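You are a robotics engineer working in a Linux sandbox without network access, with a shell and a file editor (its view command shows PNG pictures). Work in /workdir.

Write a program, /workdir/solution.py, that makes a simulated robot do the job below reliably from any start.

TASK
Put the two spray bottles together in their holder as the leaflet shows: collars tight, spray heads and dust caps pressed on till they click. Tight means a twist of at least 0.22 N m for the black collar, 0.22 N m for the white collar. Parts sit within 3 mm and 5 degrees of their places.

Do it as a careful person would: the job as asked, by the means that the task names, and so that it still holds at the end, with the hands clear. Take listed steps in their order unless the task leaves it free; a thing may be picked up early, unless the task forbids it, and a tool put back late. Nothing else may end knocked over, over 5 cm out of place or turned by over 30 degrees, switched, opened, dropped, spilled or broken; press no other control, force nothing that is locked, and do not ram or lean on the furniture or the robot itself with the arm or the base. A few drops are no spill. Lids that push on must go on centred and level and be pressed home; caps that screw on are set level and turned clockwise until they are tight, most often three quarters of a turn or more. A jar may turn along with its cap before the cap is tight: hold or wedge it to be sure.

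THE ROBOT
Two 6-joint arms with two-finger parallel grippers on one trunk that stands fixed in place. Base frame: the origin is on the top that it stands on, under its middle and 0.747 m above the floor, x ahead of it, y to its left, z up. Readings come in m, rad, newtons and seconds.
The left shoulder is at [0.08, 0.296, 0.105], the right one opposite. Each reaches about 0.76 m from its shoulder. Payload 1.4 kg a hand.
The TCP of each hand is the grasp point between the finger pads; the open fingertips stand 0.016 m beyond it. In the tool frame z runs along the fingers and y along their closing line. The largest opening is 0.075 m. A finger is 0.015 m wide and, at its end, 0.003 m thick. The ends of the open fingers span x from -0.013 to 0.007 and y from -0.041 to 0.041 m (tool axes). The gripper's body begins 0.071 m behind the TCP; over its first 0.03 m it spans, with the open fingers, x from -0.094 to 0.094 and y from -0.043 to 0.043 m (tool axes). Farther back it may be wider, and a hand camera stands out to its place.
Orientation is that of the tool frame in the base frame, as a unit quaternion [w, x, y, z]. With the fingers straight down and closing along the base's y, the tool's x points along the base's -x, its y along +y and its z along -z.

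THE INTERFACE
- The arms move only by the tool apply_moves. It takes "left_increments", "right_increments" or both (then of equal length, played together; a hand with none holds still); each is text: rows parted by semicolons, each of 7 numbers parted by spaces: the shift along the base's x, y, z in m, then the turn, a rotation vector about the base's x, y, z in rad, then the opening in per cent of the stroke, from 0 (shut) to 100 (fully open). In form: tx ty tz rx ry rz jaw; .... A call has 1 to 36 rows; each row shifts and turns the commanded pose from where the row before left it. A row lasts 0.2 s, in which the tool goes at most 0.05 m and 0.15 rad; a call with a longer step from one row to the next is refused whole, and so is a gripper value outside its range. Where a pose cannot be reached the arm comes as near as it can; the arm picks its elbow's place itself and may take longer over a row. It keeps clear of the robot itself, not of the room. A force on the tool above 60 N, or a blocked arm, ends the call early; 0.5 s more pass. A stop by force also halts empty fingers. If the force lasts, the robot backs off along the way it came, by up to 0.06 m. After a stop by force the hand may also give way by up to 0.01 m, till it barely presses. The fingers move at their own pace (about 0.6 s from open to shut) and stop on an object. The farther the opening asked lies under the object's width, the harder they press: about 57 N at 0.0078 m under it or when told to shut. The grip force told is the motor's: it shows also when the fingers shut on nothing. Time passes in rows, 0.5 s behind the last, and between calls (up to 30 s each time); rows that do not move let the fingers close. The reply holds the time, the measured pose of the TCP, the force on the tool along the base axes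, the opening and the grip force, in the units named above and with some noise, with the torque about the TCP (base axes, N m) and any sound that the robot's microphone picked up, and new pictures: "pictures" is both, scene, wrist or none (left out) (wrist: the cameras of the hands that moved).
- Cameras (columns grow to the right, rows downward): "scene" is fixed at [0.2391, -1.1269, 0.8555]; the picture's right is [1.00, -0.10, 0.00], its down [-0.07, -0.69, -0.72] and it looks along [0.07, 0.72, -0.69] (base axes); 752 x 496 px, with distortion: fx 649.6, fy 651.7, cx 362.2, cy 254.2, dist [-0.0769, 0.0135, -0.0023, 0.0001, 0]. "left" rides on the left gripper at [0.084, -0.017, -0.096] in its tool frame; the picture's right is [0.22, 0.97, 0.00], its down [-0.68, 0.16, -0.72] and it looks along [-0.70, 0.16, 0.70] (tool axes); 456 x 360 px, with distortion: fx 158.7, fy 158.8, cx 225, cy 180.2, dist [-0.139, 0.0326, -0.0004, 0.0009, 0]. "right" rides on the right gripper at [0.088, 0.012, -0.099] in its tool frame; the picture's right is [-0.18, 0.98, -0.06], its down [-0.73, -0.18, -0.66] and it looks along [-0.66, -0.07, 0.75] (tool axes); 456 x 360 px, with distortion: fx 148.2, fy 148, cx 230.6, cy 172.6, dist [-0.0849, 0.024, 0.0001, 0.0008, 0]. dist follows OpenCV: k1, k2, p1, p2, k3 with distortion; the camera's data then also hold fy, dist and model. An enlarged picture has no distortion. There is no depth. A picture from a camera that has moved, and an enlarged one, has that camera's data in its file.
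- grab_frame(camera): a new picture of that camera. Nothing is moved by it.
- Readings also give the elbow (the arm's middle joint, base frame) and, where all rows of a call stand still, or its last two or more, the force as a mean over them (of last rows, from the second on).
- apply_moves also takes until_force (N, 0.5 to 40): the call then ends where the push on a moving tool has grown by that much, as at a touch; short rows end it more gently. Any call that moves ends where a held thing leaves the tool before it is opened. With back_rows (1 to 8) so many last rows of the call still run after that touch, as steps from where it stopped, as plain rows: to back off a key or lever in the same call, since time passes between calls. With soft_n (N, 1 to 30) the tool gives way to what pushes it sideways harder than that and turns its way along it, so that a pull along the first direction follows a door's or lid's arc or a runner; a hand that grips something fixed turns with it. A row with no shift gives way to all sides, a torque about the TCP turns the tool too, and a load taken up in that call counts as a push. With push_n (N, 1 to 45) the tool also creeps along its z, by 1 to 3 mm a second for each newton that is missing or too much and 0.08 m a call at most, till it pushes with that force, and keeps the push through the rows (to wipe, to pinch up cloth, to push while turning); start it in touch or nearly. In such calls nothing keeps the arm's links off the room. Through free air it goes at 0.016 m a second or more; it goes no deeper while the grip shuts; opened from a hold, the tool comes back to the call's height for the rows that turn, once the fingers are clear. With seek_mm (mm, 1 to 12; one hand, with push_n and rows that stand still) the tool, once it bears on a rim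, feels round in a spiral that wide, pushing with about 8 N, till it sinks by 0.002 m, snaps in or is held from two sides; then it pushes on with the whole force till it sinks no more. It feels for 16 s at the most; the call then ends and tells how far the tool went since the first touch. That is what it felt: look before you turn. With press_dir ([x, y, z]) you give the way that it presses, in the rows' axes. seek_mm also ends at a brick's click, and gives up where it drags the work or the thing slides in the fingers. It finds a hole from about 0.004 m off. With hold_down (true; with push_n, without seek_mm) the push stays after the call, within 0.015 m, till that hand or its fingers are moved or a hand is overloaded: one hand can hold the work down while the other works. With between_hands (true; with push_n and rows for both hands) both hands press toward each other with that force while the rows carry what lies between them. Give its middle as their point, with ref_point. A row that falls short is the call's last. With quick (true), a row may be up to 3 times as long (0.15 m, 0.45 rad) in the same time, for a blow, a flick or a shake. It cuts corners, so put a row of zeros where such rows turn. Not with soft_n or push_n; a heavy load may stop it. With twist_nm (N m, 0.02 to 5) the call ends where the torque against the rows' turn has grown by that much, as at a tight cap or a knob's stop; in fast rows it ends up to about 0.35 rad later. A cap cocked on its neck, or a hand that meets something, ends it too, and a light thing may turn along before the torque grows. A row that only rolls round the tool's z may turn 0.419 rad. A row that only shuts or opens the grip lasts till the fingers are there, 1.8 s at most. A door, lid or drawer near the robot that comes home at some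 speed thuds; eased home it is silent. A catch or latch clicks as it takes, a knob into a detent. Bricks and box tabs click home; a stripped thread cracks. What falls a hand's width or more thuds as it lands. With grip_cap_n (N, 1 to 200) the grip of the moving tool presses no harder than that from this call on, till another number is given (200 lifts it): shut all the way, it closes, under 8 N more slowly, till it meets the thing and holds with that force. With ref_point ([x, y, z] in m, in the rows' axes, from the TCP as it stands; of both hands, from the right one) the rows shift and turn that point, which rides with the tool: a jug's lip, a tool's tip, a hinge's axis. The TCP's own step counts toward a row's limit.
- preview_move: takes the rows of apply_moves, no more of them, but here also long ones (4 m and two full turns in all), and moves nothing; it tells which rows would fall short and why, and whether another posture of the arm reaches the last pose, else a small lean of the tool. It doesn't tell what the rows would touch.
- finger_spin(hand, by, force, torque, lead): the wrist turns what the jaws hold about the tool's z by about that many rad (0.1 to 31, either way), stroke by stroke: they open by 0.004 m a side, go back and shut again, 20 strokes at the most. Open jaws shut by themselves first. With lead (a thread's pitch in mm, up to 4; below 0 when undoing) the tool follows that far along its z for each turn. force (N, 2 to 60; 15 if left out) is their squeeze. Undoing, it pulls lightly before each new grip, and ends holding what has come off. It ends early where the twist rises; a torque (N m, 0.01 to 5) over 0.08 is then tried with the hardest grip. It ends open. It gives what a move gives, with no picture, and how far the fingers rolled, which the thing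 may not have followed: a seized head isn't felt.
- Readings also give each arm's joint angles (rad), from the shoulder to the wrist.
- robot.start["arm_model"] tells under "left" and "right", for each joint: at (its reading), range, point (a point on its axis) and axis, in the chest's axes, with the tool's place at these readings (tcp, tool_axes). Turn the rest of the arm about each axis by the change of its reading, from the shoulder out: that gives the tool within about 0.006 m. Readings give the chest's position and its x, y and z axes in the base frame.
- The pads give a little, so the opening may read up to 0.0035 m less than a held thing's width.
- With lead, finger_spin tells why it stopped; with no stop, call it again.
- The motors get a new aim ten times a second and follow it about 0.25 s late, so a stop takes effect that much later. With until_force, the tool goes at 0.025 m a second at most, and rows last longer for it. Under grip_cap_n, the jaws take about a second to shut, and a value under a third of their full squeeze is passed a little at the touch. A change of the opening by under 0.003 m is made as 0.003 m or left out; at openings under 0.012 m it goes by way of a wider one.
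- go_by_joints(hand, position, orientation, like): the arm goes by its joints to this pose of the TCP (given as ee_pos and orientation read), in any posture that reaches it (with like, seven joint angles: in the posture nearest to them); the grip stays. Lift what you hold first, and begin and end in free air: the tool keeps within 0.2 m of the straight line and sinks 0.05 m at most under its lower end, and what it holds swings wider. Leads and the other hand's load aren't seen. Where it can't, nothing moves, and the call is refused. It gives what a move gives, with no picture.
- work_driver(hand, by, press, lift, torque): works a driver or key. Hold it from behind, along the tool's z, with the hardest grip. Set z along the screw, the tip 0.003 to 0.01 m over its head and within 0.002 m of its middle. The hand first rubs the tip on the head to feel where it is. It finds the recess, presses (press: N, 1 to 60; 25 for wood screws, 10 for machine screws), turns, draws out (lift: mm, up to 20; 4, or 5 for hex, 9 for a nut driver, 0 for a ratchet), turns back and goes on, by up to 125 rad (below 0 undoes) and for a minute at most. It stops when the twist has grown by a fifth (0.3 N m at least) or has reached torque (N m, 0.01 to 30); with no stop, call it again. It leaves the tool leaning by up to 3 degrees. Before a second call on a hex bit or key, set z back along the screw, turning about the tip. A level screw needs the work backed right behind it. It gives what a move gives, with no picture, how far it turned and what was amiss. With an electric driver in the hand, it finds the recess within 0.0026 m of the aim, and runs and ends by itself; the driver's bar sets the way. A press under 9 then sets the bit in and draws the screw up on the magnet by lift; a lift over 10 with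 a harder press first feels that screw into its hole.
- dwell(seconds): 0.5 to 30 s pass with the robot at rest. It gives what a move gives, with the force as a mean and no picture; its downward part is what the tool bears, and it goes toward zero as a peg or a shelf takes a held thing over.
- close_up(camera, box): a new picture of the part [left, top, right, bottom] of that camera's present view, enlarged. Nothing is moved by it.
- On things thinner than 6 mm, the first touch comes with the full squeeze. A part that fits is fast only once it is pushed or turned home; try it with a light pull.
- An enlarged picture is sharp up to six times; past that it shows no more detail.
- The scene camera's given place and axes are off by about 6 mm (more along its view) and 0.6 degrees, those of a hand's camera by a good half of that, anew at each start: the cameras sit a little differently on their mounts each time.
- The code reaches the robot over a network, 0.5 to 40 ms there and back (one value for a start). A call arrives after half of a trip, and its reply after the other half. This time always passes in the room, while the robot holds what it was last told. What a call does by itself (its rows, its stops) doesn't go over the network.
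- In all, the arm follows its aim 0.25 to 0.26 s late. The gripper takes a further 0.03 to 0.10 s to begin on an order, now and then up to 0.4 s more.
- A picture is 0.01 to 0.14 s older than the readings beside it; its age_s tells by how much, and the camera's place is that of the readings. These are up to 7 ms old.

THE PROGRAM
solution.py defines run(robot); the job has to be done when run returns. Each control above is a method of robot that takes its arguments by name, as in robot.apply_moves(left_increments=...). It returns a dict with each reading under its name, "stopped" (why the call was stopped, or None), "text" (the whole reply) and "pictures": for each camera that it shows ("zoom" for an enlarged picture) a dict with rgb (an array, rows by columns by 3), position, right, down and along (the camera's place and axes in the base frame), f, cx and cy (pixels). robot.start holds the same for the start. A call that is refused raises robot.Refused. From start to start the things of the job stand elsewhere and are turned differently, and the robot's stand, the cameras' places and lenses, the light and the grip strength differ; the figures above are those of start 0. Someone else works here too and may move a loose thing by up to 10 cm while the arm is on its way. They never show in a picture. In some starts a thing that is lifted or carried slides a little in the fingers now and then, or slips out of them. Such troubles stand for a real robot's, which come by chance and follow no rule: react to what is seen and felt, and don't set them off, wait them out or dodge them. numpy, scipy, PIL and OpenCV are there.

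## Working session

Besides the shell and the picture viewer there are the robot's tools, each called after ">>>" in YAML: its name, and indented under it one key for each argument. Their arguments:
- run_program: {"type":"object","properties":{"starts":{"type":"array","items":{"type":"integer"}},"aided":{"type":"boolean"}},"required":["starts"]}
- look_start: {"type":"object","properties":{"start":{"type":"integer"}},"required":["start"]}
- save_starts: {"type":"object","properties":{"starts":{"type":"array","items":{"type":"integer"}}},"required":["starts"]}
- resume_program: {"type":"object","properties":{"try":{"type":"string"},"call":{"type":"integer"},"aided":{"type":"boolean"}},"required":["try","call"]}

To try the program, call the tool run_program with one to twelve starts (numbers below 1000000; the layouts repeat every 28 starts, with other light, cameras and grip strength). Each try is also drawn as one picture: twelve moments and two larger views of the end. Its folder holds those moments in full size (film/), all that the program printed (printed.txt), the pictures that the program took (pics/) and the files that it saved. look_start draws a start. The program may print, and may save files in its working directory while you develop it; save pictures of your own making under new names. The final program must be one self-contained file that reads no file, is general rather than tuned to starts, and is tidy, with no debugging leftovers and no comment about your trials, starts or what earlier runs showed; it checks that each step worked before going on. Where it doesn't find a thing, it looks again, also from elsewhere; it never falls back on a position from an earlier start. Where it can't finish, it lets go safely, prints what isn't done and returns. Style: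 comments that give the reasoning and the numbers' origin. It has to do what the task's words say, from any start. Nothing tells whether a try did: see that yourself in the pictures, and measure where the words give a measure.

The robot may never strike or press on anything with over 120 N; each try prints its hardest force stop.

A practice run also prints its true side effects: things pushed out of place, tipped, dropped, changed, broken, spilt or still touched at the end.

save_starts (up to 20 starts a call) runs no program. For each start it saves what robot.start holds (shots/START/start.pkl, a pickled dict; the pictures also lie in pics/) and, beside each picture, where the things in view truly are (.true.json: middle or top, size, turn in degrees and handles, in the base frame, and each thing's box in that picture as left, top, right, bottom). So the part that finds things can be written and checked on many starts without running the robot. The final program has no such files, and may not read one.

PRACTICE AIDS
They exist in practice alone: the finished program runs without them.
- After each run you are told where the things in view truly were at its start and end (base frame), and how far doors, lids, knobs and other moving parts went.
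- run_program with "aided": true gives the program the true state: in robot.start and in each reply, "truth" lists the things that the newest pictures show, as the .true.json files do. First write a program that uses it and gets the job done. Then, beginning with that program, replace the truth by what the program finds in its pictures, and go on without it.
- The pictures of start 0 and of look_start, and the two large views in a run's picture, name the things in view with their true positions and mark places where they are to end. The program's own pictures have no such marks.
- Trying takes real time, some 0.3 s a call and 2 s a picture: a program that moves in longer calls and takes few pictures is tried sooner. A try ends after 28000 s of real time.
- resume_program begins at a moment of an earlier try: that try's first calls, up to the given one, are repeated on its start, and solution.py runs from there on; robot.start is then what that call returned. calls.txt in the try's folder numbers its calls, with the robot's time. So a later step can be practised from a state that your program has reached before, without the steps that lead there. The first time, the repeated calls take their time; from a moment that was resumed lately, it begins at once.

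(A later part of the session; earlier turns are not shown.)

View /workdir/runs/046_start384/film.png

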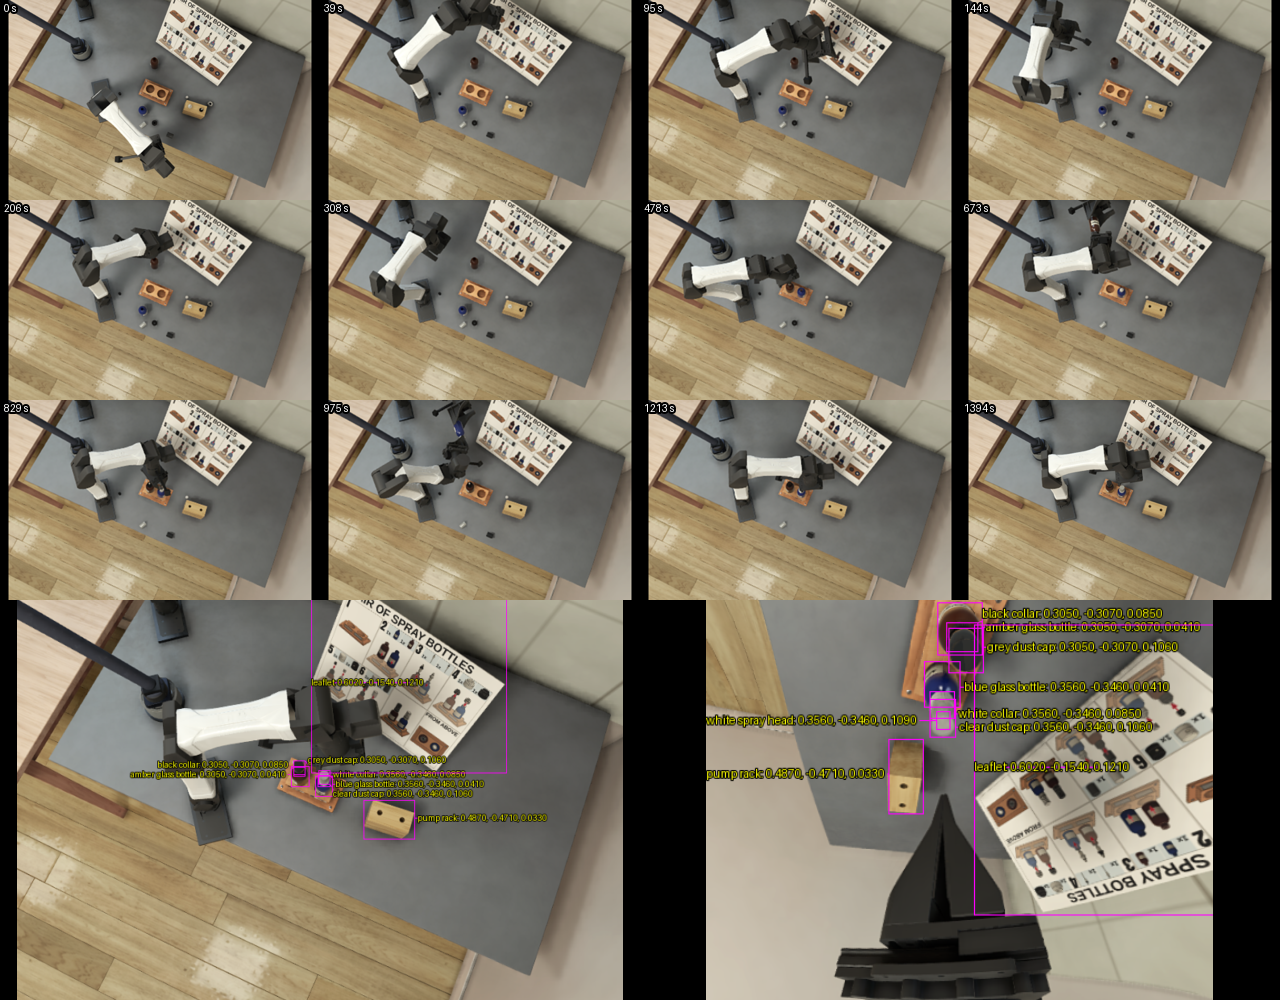

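```bash
cd /workdir && grep -n "present\|held out\|TROUBLE\|CHECKPOINT" runs/046_start366/printed.txt | cut -c1-260 | sed -n 1,60p
```

```text
51:CHECKPOINT bottle0_127 127 real 269
74:CHECKPOINT bottle1_167 167 real 324
97:CHECKPOINT pump0_204 204 real 376
136:CHECKPOINT pump1_262 262 real 434
174:CHECKPOINT collar0_322 322 real 495
202:#363 present [1.26 1.34] [ 0.24 -0.06  0.23 -1.71  1.43 -2.65]
203:#365 held out [ 0.24 -0.06  0.23] 1.434 [1.26]
205:#368 presented [f75 s0.68 sh0.99] [-17.03  -4.26  15.05 -26.32   1.81  -2.64]
206:#371 presented [f76 s0.71 sh0.99] [  1.    -0.42   1.98 -11.12   1.92   1.06]
207:#375 presented [f77 s0.63 sh1.00] [-1.4   0.98 -4.4  -9.67  2.69  6.62]
219:#392 presented [f79 s0.64 sh1.00] [ 0.39  0.02  1.22 -7.06  0.23 -3.77]
231:#408 presented [f81 s0.64 sh1.00] [  0.2   -1.04   0.14 -13.42  -0.04  -8.43]
243:#427 presented [f83 s0.65 sh1.00] [-0.4  -0.58  1.16  7.85 -1.76 -3.06]
255:#443 presented [f85 s0.64 sh1.00] [-0.45 -1.78  1.22  6.24 -2.06 -5.23]
262:CHECKPOINT bottle0_457 457 real 891
278:CHECKPOINT collar1_481 481 real 933
307:#524 present [1.21 1.32] [ 0.19 -0.07  0.14 -1.63  1.52  0.32]
308:#526 held out [ 0.19 -0.07  0.14] 1.523 [1.21]
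310:#529 presented [f103 s0.66 sh1.00] [-13.49  -5.94  19.44 -57.12   0.75   8.73]
311:#533 presented [f104 s0.65 sh1.00] [ -0.5    0.31   0.77 -14.25   0.46  -1.82]
312:#537 presented [f105 s0.62 sh1.00] [-0.9   0.89 -5.22 -6.16  0.06 -2.05]
320:#550 presented [f107 s0.60 sh1.00] [  2.2   -0.96   1.14 -10.6   -0.32  -8.3 ]
327:#562 presented [f109 s0.62 sh1.00] [  1.62  -1.71  -0.06 -12.92  -1.1  -13.89]
332:#573 presented [f111 s0.64 sh1.00] [  1.41  -0.49  -0.57 -12.05  -0.15  -7.98]
334:#577 TROUBLE TRUE [0.197, -0.168, 0.139] z[0.121, 0.157] yaw 152 tilt 84 
336:CHECKPOINT bottle1_579 579 real 1219
353:CHECKPOINT collar1_604 604 real 1303
361:#619 present [1.17 1.23] [ 0.22 -0.07  0.2  -1.68  1.44  0.37]
362:#621 held out [ 0.22 -0.06  0.2 ] 1.435 [1.18]
365:#622 TROUBLE TRUE [0.216, -0.157, 0.205] z[0.186, 0.224] yaw 143 tilt 80 
367:CHECKPOINT bottle1_624 624 real 1359
385:CHECKPOINT collar1_647 647 real 1398
393:#661 present [1.26 1.31] [ 0.24 -0.07  0.21 -1.64  1.41  0.78]
394:#663 held out [ 0.24 -0.07  0.21] 1.414 [1.25]
396:#666 presented [f134 s0.64 sh1.00] [-15.09  -3.17  17.78 -46.15   0.28  -5.39]
397:#670 presented [f135 s0.72 sh1.00] [ -0.32  -0.48   0.81 -13.63   1.13   1.02]
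398:#674 presented [f136 s0.67 sh1.00] [-0.87  1.3  -5.09 -6.97  1.26  3.76]
410:#691 presented [f138 s0.65 sh1.00] [  1.21  -1.24   0.21 -11.35  -2.36 -13.47]
422:#708 presented [f140 s0.65 sh1.00] [  2.38  -1.66   0.92  -5.31  -4.22 -19.42]
433:#723 presented [f142 s0.59 sh1.00] [  1.34  -2.17   0.3   -2.06  -3.62 -15.7 ]
440:CHECKPOINT bottle1_735 735 real 1635
459:CHECKPOINT head0_762 762 real 1687
484:CHECKPOINT head1_804 804 real 1739
512:CHECKPOINT cap0_854 854 real 1801
522:#875 TROUBLE TRUE [0.277, -0.335, 0.008] z[-0.006, 0.022] yaw 141 tilt 90 
525:CHECKPOINT cap0_878 878 real 1832
586:CHECKPOINT cap1_981 981 real 1957
597:#998 TROUBLE TRUE [0.251, -0.263, 0.148] z[0.131, 0.165] yaw -129 tilt 0 
599:CHECKPOINT cap1_1002 1002 real 1988
```

```bash
cd /workdir && cat src/70_planner.py
```

```text
# ---------------------------------------------------------------------------------------------
# Keeping clear. The arm is a set of spheres (x, y, z, radius in mm), sized from pictures of it.
# ---------------------------------------------------------------------------------------------

FINGER_BALLS = np.array([(6, 1, 14.5, 1.5), (-5, 1, 14.5, 1.5), (5, 2, 3, 2.5), (-13, 2, 3, 2.5), (4, 4, -12, 4),
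                         (-10, 4, -12, 4), (-25, 4, -12, 4), (1, 8, -29, 7), (-17, 8, -29, 7), (-35, 8, -29, 7),
                         (-2, 12, -45, 10), (-25, 12, -45, 10), (-48, 12, -45, 10), (-3, 20, -62, 14),
                         (-32, 20, -62, 14), (-62, 18, -62, 14), (-90, 18, -64, 13)]) * MM
FINGERTIPS = [side * len(FINGER_BALLS) + ball for side in (0, 1) for ball in range(4)]
BODY_BALLS = np.array([(x, y, -85, 17) for x in (-5, -45, -85) for y in (-33, 0, 33)] + [(-85, 0, -108, 18)]
                      + [(-44, 0, z, 33) for z in (-115, -150, -185)]) * MM
WRIST_BALLS = np.array([(55, 0, -74, 42), (40, 0, -35, 38), (0, 0, 0, 48)]) * MM
FOREARM_BALLS = np.array([(0, 0, 0, 55), (50, 0, 50, 48), (100, 0, 60, 38), (150, 0, 60, 38), (200, 0, 60, 38)]) * MM
UPPER_ARM_BALLS = np.array([(0, 0, 130, 40), (0, 0, 170, 40), (0, 0, 210, 40)]) * MM
MAST_BALLS = np.array([(-140 * s, 0, 110 + 410 * s, 26) for s in np.linspace(0, 1, 16)]
                      + [(-140, 0, 560, 28), (-115, 0, 640, 75)]) * MM
# The robot takes its feet for rods (start, end, radius), which stand out farther than they do; sized by preview_move.
FOOT_RODS = [([0, -0.079, 0.043], [0, 0.079, 0.043], 0.042), ([0, 0, 0.03], [0, 0, 0.06], 0.056)]
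GRIPPER_BODY = hull(box_corners((-0.1, 0.012), (-0.075, 0.075), (-0.2, -0.045)))
GRIPPER_SHADE = hull(box_corners((-0.1, 0.018), (-0.065, 0.065), (-0.2, 0.02)))    # with the open fingers and a border
CEILING = 0.68       # a shelf hangs over the table a little above the mast's head
ELBOW_BACK = -1.25   # rad; how far the shoulder may lean back, for work right at the arm's foot
LEANS = (0, 0.04, 0.08)    # rad; a push that leans outward is stronger there, and it takes twice that to tip a bottle


def own_gaps(F, centres, radii):
    """For an arm's frames and spheres: the gaps of the hand's to the shoulder, the upper arm and the near half of the forearm."""
    rods = [(F[1], [0, -0.015, 0], [0, 0.015, 0], 0.046), (F[1], [0, 0, 0.04], [0, 0, UPPER_ARM], 0.04),
            (F[2], [0.05, 0, 0.06], [0.18, 0, 0.06], 0.035)]
    return np.min([rod_distance(centres[0], carry(frame, [a]), carry(frame, [b])) - radius for frame, a, b, radius in rods], 0) - radii[0]


class Room:
    """What the arms must keep clear of."""

    def __init__(self):
        mast = Turned(1, [(0, 0, 0), (50, 0, 0), (50, 100, 0), (0, 100, 0)], [(50, 0, 45), (40, 45, 100)], 9)
        self.things, self.arms = [Thing("mast", mast, np.eye(4))], []
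        self.unseen = 0.3    # things not yet found may stand this high; the leaflet is the tallest
        self.inside, self.walls = np.zeros((0, 2)), None

    def widen(self, centres, radius=0.0):
        """Take discs as lying inside the room. Walls are straight, so none cuts their convex hull."""
        rims = np.reshape(centres, (-1, 1, 3)) + np.reshape(radius, (-1, 1, 1)) * heading(np.arange(12) * math.pi / 6)
        outline = ConvexHull(np.vstack([self.inside, rims.reshape(-1, 3)[:, :2]]))
        self.inside, self.walls = outline.points[outline.vertices], outline.equations

    def placed(self, but=()):
        return [thing for thing in self.things if thing.pose is not None and thing not in but]

    def gaps(self, points, ignore=()):
        """Distance of points (a list of them) from the things and arms, counted up to 0.15 m."""
        gap = np.full(len(points), 0.15)
        groups = [(centres, radii + 0.012)    # the robot keeps its arms apart by a margin of its own
                  for arm in self.arms if arm not in ignore for centres, radii in zip(*arm.balls(arm.joints, arm.opening)[1:])]
        for centres, radii in groups + [(MAST_BALLS[:, :3], MAST_BALLS[:, 3])]:
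            middle = centres.mean(0)
            near = np.flatnonzero(cdist(points, [middle])[:, 0] < gap + (norm(centres - middle) + radii).max())
            gap[near] = np.minimum(gap[near], (cdist(points[near], centres) - radii).min(1))
        for thing in self.placed(ignore):
            size = norm(thing.shape.corners - thing.shape.middle).max()
            near = np.flatnonzero(cdist(points, [thing.middle])[:, 0] < gap + size)
            gap[near] = np.minimum(gap[near], thing.shape.distance(carry(inverse(thing.pose), points[near])))
        return gap

    def locate(self, picture, eye, own=None):
        """Note in a picture where it was taken from, and what the arms hide in it."""
        balls = MAST_BALLS
        for arm in self.arms:
            _, centres, radii = arm.balls(arm.joints, arm.opening)
            skip = 2 * (arm is own)
            balls = np.vstack([balls, np.column_stack([np.vstack(centres[skip:]), np.concatenate(radii[skip:])])])
        balls = np.column_stack([carry(inverse(eye), balls[:, :3]), balls[:, 3]])
        picture.eye, picture.balls = eye, balls[norm(balls[:, :3]) > 1.3 * balls[:, 3]]    # the mast's head may be the eye
        return picture

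    def in_sight(self, thing, point, eyes):
        """From which of the camera poses nothing else stands before this point of the thing."""
        return ~hidden(eyes[:, :3, 3], point, [moved_hull(h, other.pose) for other in self.placed([thing]) for h in other.shape.hulls])

    def blockers(self, picture, but=(), grow=-0.5 * MM):
        to_camera = inverse(picture.eye)
        return [moved_hull(h, to_camera @ thing.pose, grow) for thing in self.placed(but) for h in thing.shape.hulls]


class Arm(Hand):
    """A hand that knows the room round it."""

    def __init__(self, robot, side, room):
        super().__init__(robot, side)
        self.room, self.random, self.table_warmths = room, np.random.default_rng(0), []
        self.mishaps = np.zeros((0, 6))    # the postures in which something has gone wrong
        foot = Thing(side + " foot", Blocks(1, [(80, 206, 0, 22, 0), (72, 72, 22, 145, 0)], [], 50), upright(self.links.foot))
        _, centres, radii = self.balls(self.joints, self.opening)
        room.widen(np.vstack(centres), np.concatenate(radii))
        room.widen(carry(foot.pose, foot.shape.corners))
        room.things.append(foot)
        room.arms.append(self)

    def masks(self):
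        return [moved_hull(h, inverse(self.calibration.mount), 0.5 * MM) for h in Fingers(self.opening).hulls + [GRIPPER_BODY]]

    def framed(self, picture):
        calibration = self.calibration
        # The camera's axes are told to a digit more than the tool's quaternion.
        fine = self.links.joints(pose((picture.told @ inverse(calibration.told_mount))[:3, :3], self.read[:3, 3]))
        if np.abs(fine - self.q).max() < 0.02:
            self.q = fine
        picture.masks = self.masks()
        if self.table_warmths:
            picture.table_warmth = np.median(self.table_warmths)
        return self.room.locate(picture, self.tool @ calibration.mount, self)

    def glance(self):
        return self.framed(Picture(self.robot.grab_frame(camera=self.side)["pictures"][self.side]))

    def look(self, points):
        """A close-up of points in the table frame, or None if they are out of view."""
        picture = close_up(self.robot, self.side, self.whole, carry(inverse(self.tool @ self.calibration.mount), points))
        return picture and self.framed(picture)

    def tool_balls(self, opening, load):
        fingers = FINGER_BALLS + [0, opening / 2, 0, 0]
        mount = self.calibration.mount
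        camera = mount[:3, 3] - 0.013 * mount[:3, 2]
        stalk = [(*(camera + share * (np.array([-0.02, 0, -0.125]) - camera)), 0.01) for share in (0.3, 0.6)]
        return np.vstack([fingers, fingers * [1, -1, 1, 1], BODY_BALLS, [(*camera, 0.02)], stalk, *load])

    def balls(self, q, opening, load=()):
        """For true joint angles: the links' frames, and centres and radii of the spheres, the hand's first."""
        F = [self.calibration.stand @ frame for frame in self.links.frames(q)]
        groups = [(F[5], self.tool_balls(opening, load)), (F[3], WRIST_BALLS), (F[2], FOREARM_BALLS), (F[1], UPPER_ARM_BALLS)]
        return F, [carry(frame, balls[:, :3]) for frame, balls in groups], [balls[:, 3] for _, balls in groups]

    def ball_gaps(self, q, opening, load=(), ignore=()):
        """For true joint angles: the gap of each sphere."""
        F, centres, radii = self.balls(q, opening, load)
        points, room = np.concatenate(centres, -2), self.room
        gap = room.gaps(points.reshape(-1, 3), [self, *ignore]).reshape(points.shape[:-1])
        gap = np.minimum(gap, points[..., 2] - room.unseen * (norm(points[..., :2] - self.links.foot[:2]) > 0.13))
        gap = np.minimum(gap, CEILING - points[..., 2])
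        # The room's known outline is no wall itself, so the usual margin is not kept from it.
        gap = np.minimum(gap, 0.03 - (points[..., :2] @ room.walls[:, :2].T + room.walls[:, 2]).max(-1)) - np.concatenate(radii)
        # The arm's own links are known far better than the room, so gaps to them count threefold.
        hand = gap[..., :len(radii[0])]
        hand[:] = np.minimum(hand, 3 * own_gaps(F, centres, radii))
        # These are shunned but not ruled out, for the robot would only stop short.
        for foot in (arm.links.foot for arm in room.arms):
            for start, end, radius in FOOT_RODS:
                hand[:] = np.minimum(hand, np.maximum(2 * (rod_distance(centres[0], foot + start, foot + end) - radius - radii[0]), 0.005))
        return gap

    def slack(self, q):
        """The room that the joints have left at true angles q (rad). A nearly straight elbow leaves none for corrections."""
        posture = np.minimum(q[..., 1] - ELBOW_BACK, 0.4 * (q[..., 2] - 0.44))
        return np.minimum(self.links.slack(self.calibration.reading(q)), np.nan_to_num(posture))

    def leeway(self, q):
        """About how far the tool can be turned (rad). With the wrist bent far aside, a small turn takes much of the slack."""
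        return self.slack(q) * np.nan_to_num(np.sin(q[..., 4]))

    def strength(self, tools, point, lean=0.0):
        """How hard (N) the tool can push down from each pose; the robot takes no aim that the arm could not get to."""
        q = self.calibration.joints(tools)
        gives = np.multiply.outer(np.arange(6, HARDEST_PRESS + 1, 6), self.bearing_down(tools, 1, point, lean) - q)
        able = (self.links.slack(self.calibration.reading(q + gives)) > 0) & (np.abs(gives).max(-1) < MOST_GIVE)
        able &= own_gaps(*self.balls(q + gives, 0.01)).min(-1) > -0.003    # the spheres are that much too large
        return 6 * able.cumprod(0).sum(0)

    def weakness(self, tools, point):
        return HARDEST_PRESS - np.mean([self.strength(tools, point, lean) for lean in LEANS], 0)

    def best_lean(self, T, point):
        return max(LEANS, key=lambda lean: self.strength(T, point, lean))

    def route(self, start, goal, opening, load, margin):
        """Waypoints (true joint angles) between which the joints may move evenly, or None."""
        ends, random = np.array([start, goal]), self.random
        end_gaps = self.ball_gaps(ends, opening, load)

        def advance(a, b):
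            """How far the arm gets from a towards b, and whether that is all the way."""
            way = np.linspace(a, b, 3 + int(np.abs(b - a).max() / 0.03))
            # Next to either end a sphere may be as close as it is there; the demand grows on the way.
            away = np.abs(way[1:, None] - ends).max(-1)
            needed = np.minimum((end_gaps - MM + 1.2 * margin * away[..., None]).min(1), margin)
            clear = (self.ball_gaps(way[1:], opening, load) > needed).all(-1)
            return (b, True) if clear.all() else (way[int(0.8 * clear.argmin())], False)

        def search():
            """Grow a tree of ways from each end until they meet."""
            trees = [[[start]], [[goal]]]
            for number in range(400):
                spread = random.uniform(0.1, min(0.3 + 0.01 * number, 1))
                target = (start + random.beta(0.6, 0.6) * (goal - start)
                          + spread * (random.normal(size=6) * [0.7, 0.7, 0.7, 0.7, 0.4, 0.7] - [0, 0.5, 0.3, 0, 0, 0]))
                if self.slack(target) < 0.02:
                    continue
                for tree in trees[::1 if number % 2 else -1]:
                    nearest = min(tree, key=lambda way: norm(way[-1] - target))
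                    target, met = advance(nearest[-1], target)
                    tree.append(nearest + [target])
                if met:
                    return trees[0][-1] + trees[1][-1][-2::-1]
            return None

        if advance(start, goal)[1]:
            return [start, goal]
        ways = [way for way in (search(), search(), search()) if way]
        if not ways:
            return None
        way = min(ways, key=lambda way: norm(np.diff(way, axis=0)).sum())
        for _ in range(25):
            i, j = np.sort(random.choice(len(way) - 1, 2, replace=False))
            a, b = (way[k] + random.uniform() * (way[k + 1] - way[k]) for k in (i, j))
            if advance(a, b)[1]:
                way = way[:i + 1] + [a, b] + way[j + 1:]
        return way

    def timed(self, waypoints, speed):
        """Joint angles row by row: speed (m/s) at the tool at most, eased at both ends."""
        fine = np.vstack([np.linspace(a, b, 40) for a, b in zip(waypoints, waypoints[1:])])
        tools = self.links.tool(fine)
        steps = between(tools[:-1], tools[1:])
        rows = np.max([norm(steps[:, :3]) / (speed * ROW_SECONDS), norm(steps[:, 3:]) / 0.14,
                       np.abs(np.diff(fine, axis=0)).max(1) / 0.16], 0)
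        clock = np.concatenate([[0], np.cumsum(rows + 1e-9)])
        pace = np.array([0.3, 0.7] + [1.0] * max(math.ceil(clock[-1] - 2), 0) + [0.7, 0.3])
        return np.column_stack([np.interp(np.cumsum(pace) / pace.sum() * clock[-1], clock, joint) for joint in fine.T])

    def sweep(self, waypoints, speed):
        if (np.abs(between(self.aim, self.read)) > 2 * MOST_BIAS).any():    # in free air the tool should be at its aim
            self.renew_aim()
        self.follow(self.timed(waypoints, speed))

    def try_travel(self, goals, load=(), speed=0.2):
        """Go to the first of a few goals (true joint angles) to which there is a clear way; False if none."""
        for margin in (0.025, 0.012):
            for goal in goals[:3]:
                way = self.route(self.joints, goal, max(self.opening, self.asked_opening), load, margin)
                if way:
                    trace("margin", margin) if margin < 0.02 else None
                    self.sweep(way, speed)
                    return True
        return False

    def travel(self, goal, load=(), speed=0.2):
        if not (self.slack(goal) > 0 and self.try_travel([goal], load, speed)):
            raise Trouble(f"there is no clear way for the {self.side} arm")

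    def rise(self, height):
        """Take the TCP straight up, which needs no map. The tool tips outward as far as the wrist demands."""
        T, tips = self.tool, np.linspace(0, 1.2, 61)
        tipped = rot(np.outer(tips, heading(self.joints[0] - math.pi / 2))) @ T[:3, :3]

        def way_up(aside):
            way = []
            for step in [aside / 2 + UP * 0.002] + [aside + UP * up for up in np.arange(0.005, max(height - T[2, 3], 0) + 0.03, 0.02)]:
                q = self.calibration.joints(pose(tipped, T[:3, 3] + step))
                way += list(q[(self.slack(q) > 0.02) & (tips >= step[2])][:1])
            return way

        def clearance(way, ignore=()):
            _, centres, radii = self.balls(np.array(way), self.opening)
            gaps = self.room.gaps(centres[0].reshape(-1, 3), [self, *ignore]).reshape(len(way), -1) - radii[0]
            return gaps.min(1)

        # The leaflet overhangs, so a hand right beside it steps aside first.
        asides = [np.zeros(3)] + [far * heading(k * math.pi / 4) for far in (0.015, 0.03) for k in range(8)]
        ways = list(filter(None, map(way_up, asides)))
        if not ways:
            raise Trouble(f"the {self.side} hand cannot go up")
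        if clearance(ways[0], [thing for thing in self.room.things if thing.kind != "leaflet"]).min() < 0.03:
            ways.sort(key=lambda way: np.exp(-clearance(way) / 0.005).mean())
        self.sweep([self.joints] + ways[0], 0.12)

    def viewpoints(self, target, near, far, margin=0.02):
        """True joint angles from which the camera sees the target beyond the fingertips, and its poses there."""
        draws = []
        while len(draws) < 20 and sum(len(q) for q, _ in draws) < 15:
            draws.append(self.draw_viewpoints(target, near, far, margin))
        return [np.concatenate(column) for column in zip(*draws)]

    def draw_viewpoints(self, target, near, far, margin):
        bearing = math.atan2(*(target - self.links.foot)[1::-1])
        # Any way that the hand can be turned, with the target anywhere in the picture.
        turns = self.links.tool(self.random.uniform([bearing - 1.4, 0, 0.8, 0.6, 0.6, -2], [bearing + 1.4, 0, 3.3, 0.6, 2.55, 2], (4000, 6)))
        away = self.random.uniform(near, far, len(turns))
        local = self.whole.rays(self.random.uniform(45, self.whole.size - 45, (len(turns), 2))) * away[:, None]
        tools = pose(turns[:, :3, :3], target) @ upright(-carry(self.calibration.mount, local))
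        q, eyes = self.calibration.joints(tools), tools @ self.calibration.mount
        good = (eyes[:, 2, 3] - target[2] > 0.5 * away) & (local[:, 2] > 0.57 * away) & (self.slack(q) > 0.05)
        good &= (q[:, 1] > -0.7) & (np.abs(q[:, 4] - math.pi / 2) < 1)
        good = np.flatnonzero(good & ~hidden(local, np.zeros(3), [moved_hull(GRIPPER_SHADE, inverse(self.calibration.mount))]))[:600]
        good = good[self.ball_gaps(q[good], self.opening).min(-1) > margin]
        return q[good], eyes[good]
```

```bash
cd /workdir && python tools/final.py install && md5sum solution.py && python - <<'E'
import random
random.seed()
l=list(range(28));random.shuffle(l)
s=[28*random.randrange(40,30000)+k for k in l]
open('/workdir/data/final_starts.txt','w').write(' '.join(map(str,s))+'\n')
print(s);print(l)
E
grep -n -i "start [0-9]\|run [0-9]\|trial\|debug\|earlier run\|open(" solution.py | head; head -20 solution.py
```

```text
unused ['_', 'run']
undefined []
unused in edges {'eye'}
2717 lines, longest 164
fc51a580a332c233d493411422bc621a  solution.py
[726047, 168061, 366188, 114845, 509148, 66299, 346289, 273337, 614348, 341033, 248407, 411388, 810506, 148386, 539468, 571068, 181978, 459210, 631962, 348650, 368495, 219333, 52471, 684150, 358347, 679571, 188904, 46645]
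[7, 5, 4, 17, 24, 23, 13, 1, 0, 21, 19, 12, 18, 14, 20, 8, 6, 10, 2, 22, 15, 9, 27, 26, 3, 11, 16, 25]
import math
import re
from collections import Counter, namedtuple
from contextlib import suppress

import numpy as np
import cv2
from scipy import ndimage
from scipy.optimize import least_squares
from scipy.spatial import ConvexHull
from scipy.spatial.distance import cdist
from scipy.spatial.transform import Rotation

MM = 0.001
DEG = math.pi / 180
UP = np.array([0.0, 0.0, 1.0])


# ---------------------------------------------------------------------------------------------
# Geometry. A pose is a 4 x 4 matrix; most helpers also take stacks of them.
```

```bash
cd /workdir && cat src/80_survey.py src/82_search.py
```

```text
# ---------------------------------------------------------------------------------------------
# The survey: the holder, the leaflet and the arms' calibration.
# ---------------------------------------------------------------------------------------------

TALLEST_PART = 0.12    # the pumps in their rack


class Survey:
    def __init__(self, robot):
        self.robot, self.room, self.random = robot, Room(), np.random.default_rng(0)
        self.worker, self.helper = (Arm(robot, side, self.room) for side in ("left", "right"))
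        self.scene = Picture(robot.start["pictures"]["scene"])
        self.room.widen(self.scene.eye[:3, 3])
        self.shapes = self.usual_shapes = make_shapes(1.0)
        self.holder, self.leaflet = self.add("holder"), self.add("leaflet")
        self.holder_pictures = []

    def add(self, name):
        self.room.things.append(Thing(name, self.shapes.get(name.split()[-1])))
        return self.room.things[-1]

    def arms_by_distance(self, point):
        return sorted(self.room.arms, key=lambda arm: norm(arm.links.foot - point))

    def scene_look(self, points):
        picture = close_up(self.robot, "scene", self.scene, carry(inverse(self.scene.eye), points))
        return picture and self.room.locate(picture, picture.told)

    def place_leaflet(self, pictures, least):
        place, scale, evidence = find_leaflet(pictures, self.random)
        trace("leaflet", evidence, place[:2, 3], scale)
        if evidence > least:
            self.leaflet.shape, self.leaflet.pose = Leaflet(scale), place
        elif self.room.unseen > Leaflet.HEIGHT:
            self.leaflet.pose = None

    def view(self, arm, target, near, far):
        """Bring the arm's camera to see the target; False if it cannot get there."""
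        q, _ = arm.viewpoints(target, near, far, 0.015)
        return arm.try_travel(sorted(q, key=lambda q: norm(q - arm.joints) + self.random.uniform()))

    def fit_holder(self, picture, guess, turns, reach):
        """The holder, at its usual size, in all six degrees of freedom; None if the picture does not show it."""
        if picture is None:
            return None
        shape, expected = self.usual_shapes["holder"], inverse(picture.eye) @ guess
        blockers = self.room.blockers(picture, [self.holder])
        guesses = [pose(expected[:3, :3] @ about(2, turn), expected[:3, 3] * far) for turn in turns for far in (0.94, 1, 1.06)]
        fit = best_fit(Fit([(picture, shape, blockers)], lambda x: [nudged(T, x)], [0.03] * 3 + [0.1] * 3, reaches=(14, 10, 7, 4, 2.5))
                       for _, T in likely_places(picture, shape, guesses, blockers, reach, 4))
        trace("holder", fit)
        return fit if fit and fit.score > 0.5 and fit.share > 0.4 else None

    def spot_holder(self, picture, look):
        """Note where the picture shows the holder. True if enough of it shows to be sure how it is turned."""
        for spot in wooden_spots(picture, 0.02, [], [0.2, 0], 0.7):
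            region = spot + box_corners((-0.1, 0.1), (-0.1, 0.1), (0,))
            fit = self.fit_holder(look(region), upright(spot * [1, 1, 0]), np.arange(18) * math.pi / 18, 0.04)
            if fit:
                T = picture.eye @ fit.poses[0]
                self.holder.pose = upright(T[:3, 3] * [1, 1, 0], math.atan2(T[1, 0], T[0, 0]))
                trace("spotted", T[:3, 3], math.atan2(T[1, 0], T[0, 0]) % math.pi, T[2, 2])
                if fit.share > 0.7:
                    return True
        return False

    def likely_work_place(self):
        """Where a glimpse of the holder or the leaflet suggests it, else anywhere before the robot."""
        if self.holder.pose is None and self.leaflet.pose is None:
            return self.random.uniform([0.1, -0.5, 0], [0.35, 0.5, 0])
        middle = carry(self.leaflet.pose, [0, -0.2, 0]) if self.holder.pose is None else self.holder.middle
        self.room.widen(middle, 0.3)    # the kit and the leaflet lie round it
        return middle

    def find_holder(self):
        """With the scene camera; while an arm hides the holder from that, also from above with a hand camera."""
        room = self.room
        self.place_leaflet([room.locate(self.scene, self.scene.told)], 1.2)
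        found = self.spot_holder(self.scene, self.scene_look)
        for arm in room.arms:
            arm.rise(room.unseen + 0.04)
        for _ in range(20):
            self.scene = room.locate(Picture(self.robot.grab_frame(camera="scene")["pictures"]["scene"]), self.scene.told)
            self.place_leaflet([self.scene], 1.2)
            found = found or self.spot_holder(self.scene, self.scene_look)
            target = self.likely_work_place()
            self.worker, self.helper = self.arms_by_distance(target)
            if found:
                return
            found = self.view(self.worker, target, 0.35, 0.65) and self.spot_holder(self.worker.glance(), self.worker.look)
        raise Trouble("the holder is nowhere to be seen")

    def sight_holder(self, arm, views, near, far):
        """Measure the arm against the holder from postures as unlike each other as may be."""
        calibration, tried = arm.calibration, [view[0] for view in arm.calibration.hand_views]
        for _ in range(2 * views + 2):
            count = len(calibration.hand_views)
            if count >= views:
                return
            q, eyes = arm.viewpoints(self.holder.middle, near, far, 0.02 if self.room.unseen else 0.035)
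            q = q[self.room.in_sight(self.holder, self.holder.middle, eyes)]
            novelty = norm((q[:, None] - tried) * [1.5, 1.5, 1.5, 1, 1, 0.5]).min(1) if tried else 0
            if not arm.try_travel(q[np.argsort(0.3 * norm(q - arm.joints) - novelty)]):
                continue
            tried.append(arm.q)
            reach = 0.07 if count == 0 else 0.04 if count < 3 else 0.02
            picture = arm.look(surround(self.holder.shape, self.holder.pose, 0.7 * reach))
            fit = self.fit_holder(picture, self.holder.pose, (-1.5 * reach, 0, 1.5 * reach), reach)
            if fit:
                calibration.hand_views.append((arm.q, arm.lag, fit.poses[0], Calibration.weight(fit, 0.2 * MM, 0.001)))
                calibration.solve()
                self.holder_pictures.append((picture, fit.poses[0]))
                beside = carry(fit.poses[0], heading(np.arange(40) * math.pi / 20) * [0.125, 0.085, 0])
                colours = np.log(sample(picture.smooth, picture.project(beside)) + 4)
                arm.table_warmths += list(colours[picture.sees(beside) & (np.ptp(colours, axis=1) < GREY)] @ [1, 0, -1])
                if arm is self.worker:
                    self.holder.pose = calibration.holder
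        if len(calibration.hand_views) < 0.6 * views:
            raise Trouble(f"the {arm.side} camera does not get to see the holder")

    def sight_fingers(self, arm):
        """Measure where the camera sits against the fingers, at three openings."""
        views = []
        for opening in (0.02, 0.045, STROKE):
            arm.grip(opening)
            span = opening / 2 + 0.012
            picture = arm.look(carry(arm.tool, box_corners((-0.012, 0.015), (-span, span), (-0.02, 0.02))))
            picture.masks = []
            views.append((picture, Fingers(arm.opening), []))
        fit = best_fit(Fit(views, lambda x: [nudged(T, x)] * 3, [0.006] * 3 + [0.01] * 3, reaches=(14, 10, 6, 4, 2.5))
                       for _, T in likely_places(*views[0][:2], [inverse(arm.calibration.mount)], [], 0.012, 2))
        trace("fingers", fit, between(inverse(arm.calibration.mount), fit.poses[0]) * 1e3)
        if fit.score > 0.4:
            arm.calibration.finger_views.append((fit.poses[0], Calibration.weight(fit, 0.15 * MM, 0.01)))
            arm.calibration.solve()

    def sight_leaflet(self, sightings, target):
        """Add a view to the sightings, and place the leaflet by all of them. Once it is found, its ends are viewed in turn."""
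        arm = self.worker
        if self.leaflet.pose is not None:
            target = carry(self.leaflet.pose, [0.13 * (-1) ** len(sightings), 0.06, 0.1])
        if self.view(arm, target, 0.35, 0.7):
            sightings.append((arm.glance(), arm.q, arm.lag))
        for picture, q, lag in sightings:
            picture.eye = arm.calibration.tool(q, lag) @ arm.calibration.mount
        self.place_leaflet([self.scene] + [picture for picture, _, _ in sightings], 2.2)

    def calibrate_worker(self):
        """First from above the leaflet's height; once the leaflet is measured, also from lower down."""
        arm, room, sightings = self.worker, self.room, []
        arm.calibration = Calibration(arm.links, arm.calibration.told_mount, self.holder.pose)
        self.sight_holder(arm, 3, 0.35, 0.6)
        for x, y in ((0, 0.3), (0, -0.3), (0.3, 0), (-0.3, 0)) * 2:
            if self.leaflet.pose is None or len(sightings) < 2:
                self.sight_leaflet(sightings, carry(self.holder.pose, [x, y, 0.1]))
        if self.leaflet.pose is None:
            raise Trouble("the leaflet is nowhere to be seen")
        room.widen(carry(self.leaflet.pose, self.leaflet.shape.corners))
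        ring = self.holder.middle + 0.45 * heading(np.arange(24) * math.pi / 12)
        room.widen(ring[carry(inverse(self.leaflet.pose), ring)[:, 1] < 0])    # the work place, before the leaflet
        room.widen(arm.links.foot - [0.1, 0, 0], 0.22)    # the robot stands at the table's open side
        room.unseen = TALLEST_PART
        for views in (4, 7, 10):
            self.sight_fingers(arm)
            self.sight_holder(arm, views, 0.18, 0.38)
            self.sight_leaflet(sightings, None)
        self.scale = arm.calibration.scale
        self.shapes = make_shapes(self.scale)
        self.holder.shape = self.shapes["holder"]
        # The other arm takes the holder as measured here, so that both share one table frame.
        self.helper.calibration = Calibration(self.helper.links, self.helper.calibration.told_mount, self.holder.pose,
                                              holder=([0] * 3, [1e-5] * 3), scale=([self.scale], [1e-5]))

    def park(self, arm):
        """Fold an arm up, as far as may be from where the other one works."""
        q = self.random.uniform([-2.4, -0.6, 1.0, 0.3, 1.4, -0.2], [2.4, 0.5, 2.0, 1.45, 1.7, 0.2], (1500, 6))
        q = q[(arm.slack(q) > 0.05) & (arm.ball_gaps(q, arm.opening).min(-1) > 0.03) & (arm.links.tool(q)[:, 2, 3] > 0.2)]
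        other = next(other for other in self.room.arms if other is not arm)
        work = [self.holder.middle] + [thing.middle for thing in self.room.placed() if thing.kind in self.shapes]
        near = np.exp([[-rod_distance(link * [1, 1, 0], other.links.foot, place).min(-1) / 0.07
                        for link in arm.balls(q, arm.opening)[1]] for place in work])
        in_the_way = (3 * near[0] + near.max(0)).sum(0)    # every way leads to the holder, so that counts most
        if not arm.try_travel(q[np.argsort(0.03 * norm(q - arm.joints) + in_the_way)][::4]):
            raise Trouble(f"the {arm.side} arm cannot get out of the way")

    def employ(self, arm):
        """Let this arm be the one that works; the first time, it has to be measured."""
        if arm is self.worker:
            return
        self.park(self.worker)
        if len(arm.calibration.hand_views) < 6:
            for views, far in ((3, 0.55), (6, 0.45), (9, 0.4)):
                self.sight_fingers(arm)
                self.sight_holder(arm, views, 0.45 * far, far)
        self.worker, self.helper = arm, self.worker


# ---------------------------------------------------------------------------------------------
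# The search for the loose parts.
# ---------------------------------------------------------------------------------------------

# What goes together, and in which order, by the leaflet.
KITS = [("amber bottle", "black pump", "black collar", "black head", "grey cap"),
        ("blue bottle", "white pump", "white collar", "white head", "clear cap")]
SOCKET = np.array([32.7, 0, 8]) * MM    # its floor, from the holder's middle on the table
RACK_HOLE = 29 * MM                     # from the rack's middle
USUAL_FACES = {"bottle": ["up"], "pump": [], "collar": ["up"], "head": ["up"], "cap": ["side"]}
ALL_FACES = {"bottle": ["up", "side"], "pump": ["side"], "collar": ["up", "down", "side", "step"],
             "head": ["up", "down", "side"], "cap": ["side", "up", "down"]}
LEAST_SCORE = {"bottle": 0.38, "pump": 0.4, "collar": 0.43, "head": 0.5, "cap": 0.4, "rack": 0.55}


def is_small(part):
    return part.kind in ("collar", "head", "cap")


class Kit(dict):
    """The five parts of one spray bottle, by kind."""

    socket = None    # where the bottle's bottom belongs
    turned = 0.0     # how far the collar has been screwed on (rad)

    def lies_under(self, place):
        return place is not None and norm((place[:3, 3] - self.socket)[:2]) < 0.015


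class Search(Survey):
    def take_stock(self):
        self.kits = [Kit({name.split()[1]: self.add(name) for name in names}) for names in KITS]
        self.rack, self.mistakes, self.on_table = self.add("rack"), [], []
        self.parts = [part for kit in self.kits for part in kit.values()]
        self.missing = [self.rack] + self.parts
        # The blue label is on the right as one faces the leaflet; that decides if no picture shows the labels.
        end = blue_end(self.holder_pictures) or np.sign(carry(inverse(self.holder.pose), self.leaflet.middle)[1])
        for kit, side in zip(self.kits, (-end, end)):
            kit.socket = carry(self.holder.pose, SOCKET * [side, 1, 1] * self.scale)
        for thing in self.missing:
            thing.last_seen = self.holder.middle
        with suppress(Trouble):    # what is not found now is sought again when its turn comes
            self.search(list(self.missing), self.holder.middle, 0.25, USUAL_FACES)

    def found(self, thing, place):
        for part in self.parts:
            if part.pose is not None and part.shape.distance(carry(inverse(part.pose) @ place, thing.shape.middle)) < 0.002:
                self.lose(part)    # two things cannot be in one place; the later sighting counts
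        thing.pose = place
        self.missing.remove(thing)
        self.room.widen(thing.middle, 0.06)
        self.on_table.append(thing.middle)
        trace("found", thing.name, thing.middle * 1e3, place[:3, 2], tru(thing.name))

    def lose(self, thing):
        """Strike a thing off the map, with the pumps in it if it is the rack."""
        lost = [part for part in self.room.placed() if part is thing or thing is self.rack and self.in_rack(part)]
        for part in lost:
            part.last_seen, part.pose = part.middle, None
        self.missing += lost

    def kit_of(self, part):
        return next(kit for kit in self.kits if part in kit.values())

    def in_rack(self, part):
        return part.kind == "pump" and self.rack.pose is not None and norm(part.middle - self.rack.middle) < 0.045

    def coloured_like(self, picture, kind, place, blockers):
        """Which of the two parts of that kind has the colour seen at that place on the table; None if neither."""
        number = kit_number(kind, tone(picture, self.shapes["turret" if kind == "pump" else kind], place, blockers))
        return None if number is None else self.kits[number][kind]

    def readings(self, picture, spot, size, parts, faces, blockers):
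        """As which of the parts, or their fellows in the other kit, a spot can be read: (merit, part, fit) for each way."""
        for shape, kind in {part.shape: part.kind for part in parts}.items():
            for face in faces.get(kind, ()):
                reach = 0.012 + 0.3 * size + 0.2 * (shape.top - shape.bottom)
                fit = fit_resting(picture, shape, resting_poses(shape, spot, face), blockers, reach, 0.003, 2)
                if fit and fit.score > LEAST_SCORE[kind] and fit.share > 0.75 and abs(fit.x[2]) < 0.008:
                    if self.room.gaps(carry(fit.pose, [shape.middle]), self.room.arms + self.parts)[0] < 0.005:
                        continue    # a mere corner of something, which has the outline of a lying cap
                    part = self.coloured_like(picture, kind, fit.pose, blockers)
                    if part and sum(p is part and norm(at - fit.pose[:3, 3]) < 0.015 for p, at in self.mistakes) < 2:
                        # A small outline may suit a piece of a larger thing, so length counts as well.
                        yield (fit.score - 0.25) * (len(fit.support) * shape.spacing) ** 0.4, part, fit

    def identify(self, picture, spot, size, faces, doubted):
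        """If the close-up of a spot shows one of the missing parts, and suits no other part better, note it."""
        blockers = self.room.blockers(picture, doubted)
        trace_blob(self, picture, spot, size, blockers)
        found = list(self.readings(picture, spot, size, self.missing, faces, blockers))
        if any(part in self.missing for _, part, _ in found):
            kinds = {part.kind for part in self.missing}
            found += self.readings(picture, spot, size, [part for part in self.kits[0].values() if part.kind not in kinds], faces, blockers)
            _, part, fit = max(found, key=lambda reading: reading[0])
            trace("is " + part.name, fit)
            if part in self.missing:
                self.found(part, fit.pose)

    def spot_rack(self, arm, picture):
        shape = self.rack.shape
        for spot in wooden_spots(picture, 0.05, self.room.blockers(picture, grow=0.004), self.holder.middle, 0.55):
            close = arm.look(around(spot, 0.065))
            blockers = self.room.blockers(picture)
            fit = close and fit_resting(close, shape, upright(spot * [1, 1, 0], np.arange(18) * math.pi / 18), blockers, 0.05, 0.003)
            if fit and fit.score > LEAST_SCORE["rack"] and fit.share > 0.55:
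                ratio = tone(close, shape, fit.pose, blockers)
                if ratio is not None and ratio[0] - ratio[2] > 0.25:
                    return self.found(self.rack, fit.pose)

    def spot_pumps(self, arm):
        shape = self.shapes["pump"]
        for end in (-1, 1):
            hole = carry(self.rack.pose, [end * RACK_HOLE * self.scale, 0, self.rack.shape.top])
            if all(norm(thing.pose[:3, 3] - hole) > 0.02 for thing in self.room.placed()):
                close = arm.look(around(hole, 0.03))
                fit = close and fit_resting(close, shape, [upright(hole)], self.room.blockers(close), 0.006)
                trace("pump", fit)
                if fit and fit.score > LEAST_SCORE["pump"] and len(fit.support) > 100:
                    ratio = tone(close, self.shapes["turret"], fit.pose, [], on_table=False)
                    pump = ratio is not None and self.kits[int(ratio.mean() > -0.8)]["pump"]
                    if pump in self.missing:
                        self.found(pump, fit.pose)

    def examine(self, arm, faces, centre, doubted):
        """Look for the missing things from where the arm's camera is, also at the places of the doubted ones."""
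        picture = arm.glance()
        if self.rack in self.missing:
            self.spot_rack(arm, picture)
        if self.rack.pose is not None and any(part.kind == "pump" for part in self.missing):
            self.spot_pumps(arm)
        spots = blobs(picture, self.room.blockers(picture, doubted, 0.002), self.holder.middle, 0.65)
        trace_spots(picture, spots, self.room.blockers(picture, grow=0.002))
        for spot, size in sorted(spots, key=lambda blob: norm(blob[0] - centre) - 5 * blob[1]):
            covered = not picture.sees(carry(inverse(picture.eye), [spot]), self.room.blockers(picture, doubted))[0]
            if not covered and any(faces.get(part.kind) for part in self.missing):
                self.identify(arm.look(around(spot, 0.025 + 0.35 * size)), spot, size, faces, doubted)
        return picture

    def search(self, wanted, centre, spread, faces):
        """Look over the table, from the centre outward and again from elsewhere, until the wanted things are found."""
        arm, room = self.worker, self.room
        span = np.arange(-0.75, 0.76, 0.025)
        cells = np.array([[x, y, 0.01] for x in span for y in span if math.hypot(x, y) < 0.75]) + arm.links.foot
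        cells = cells[(carry(inverse(self.leaflet.pose), cells)[:, 1] < 0.2) & (cells[:, 0] > -0.12)]    # the table's extent at most
        cells = cells[room.gaps(cells, room.arms) > 0.005]
        chance = 1 / (1 + (norm(cells - centre) / spread) ** 4)

        def in_sight(picture, eye):
            picture.eye, local = eye, carry(inverse(eye), cells)
            return picture.sees(local, room.blockers(picture, grow=0.004)) & (norm(local) < min(0.5, 1.6 * eye[2, 3]))

        arm.whole.masks, room.unseen = arm.masks(), TALLEST_PART
        for number in range(18):
            if not any(thing in self.missing for thing in wanted):
                break
            targets = self.random.choice(cells, 6, p=chance / chance.sum())
            q, eyes = (np.concatenate(c) for c in zip(*[[v[:12] for v in arm.viewpoints(t, 0.24, 0.42)] for t in targets]))
            arm.try_travel(q[np.argsort([-in_sight(arm.whole, eye).astype(float) @ chance for eye in eyes])])
            # What does not turn up may lie on another face, or have been taken for another part.
            doubted = [part for part in room.placed() if number >= 4 and is_small(part) and part.middle[2] < 0.03]
            picture = self.examine(arm, faces if number < 6 else ALL_FACES, centre, doubted)
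            colours = np.log(sample(picture.smooth, picture.project(carry(inverse(picture.eye), cells))) + 8)
            chance *= np.where(in_sight(picture, picture.eye), np.where(like_table(picture, colours), 0.35, 0.1), 1)
            trace("scan", number, [thing.name for thing in self.missing])
        room.unseen = 0.0
        lost = [thing.name for thing in wanted if thing in self.missing]
        if lost:
            raise Trouble("not found: " + ", ".join(lost))
```

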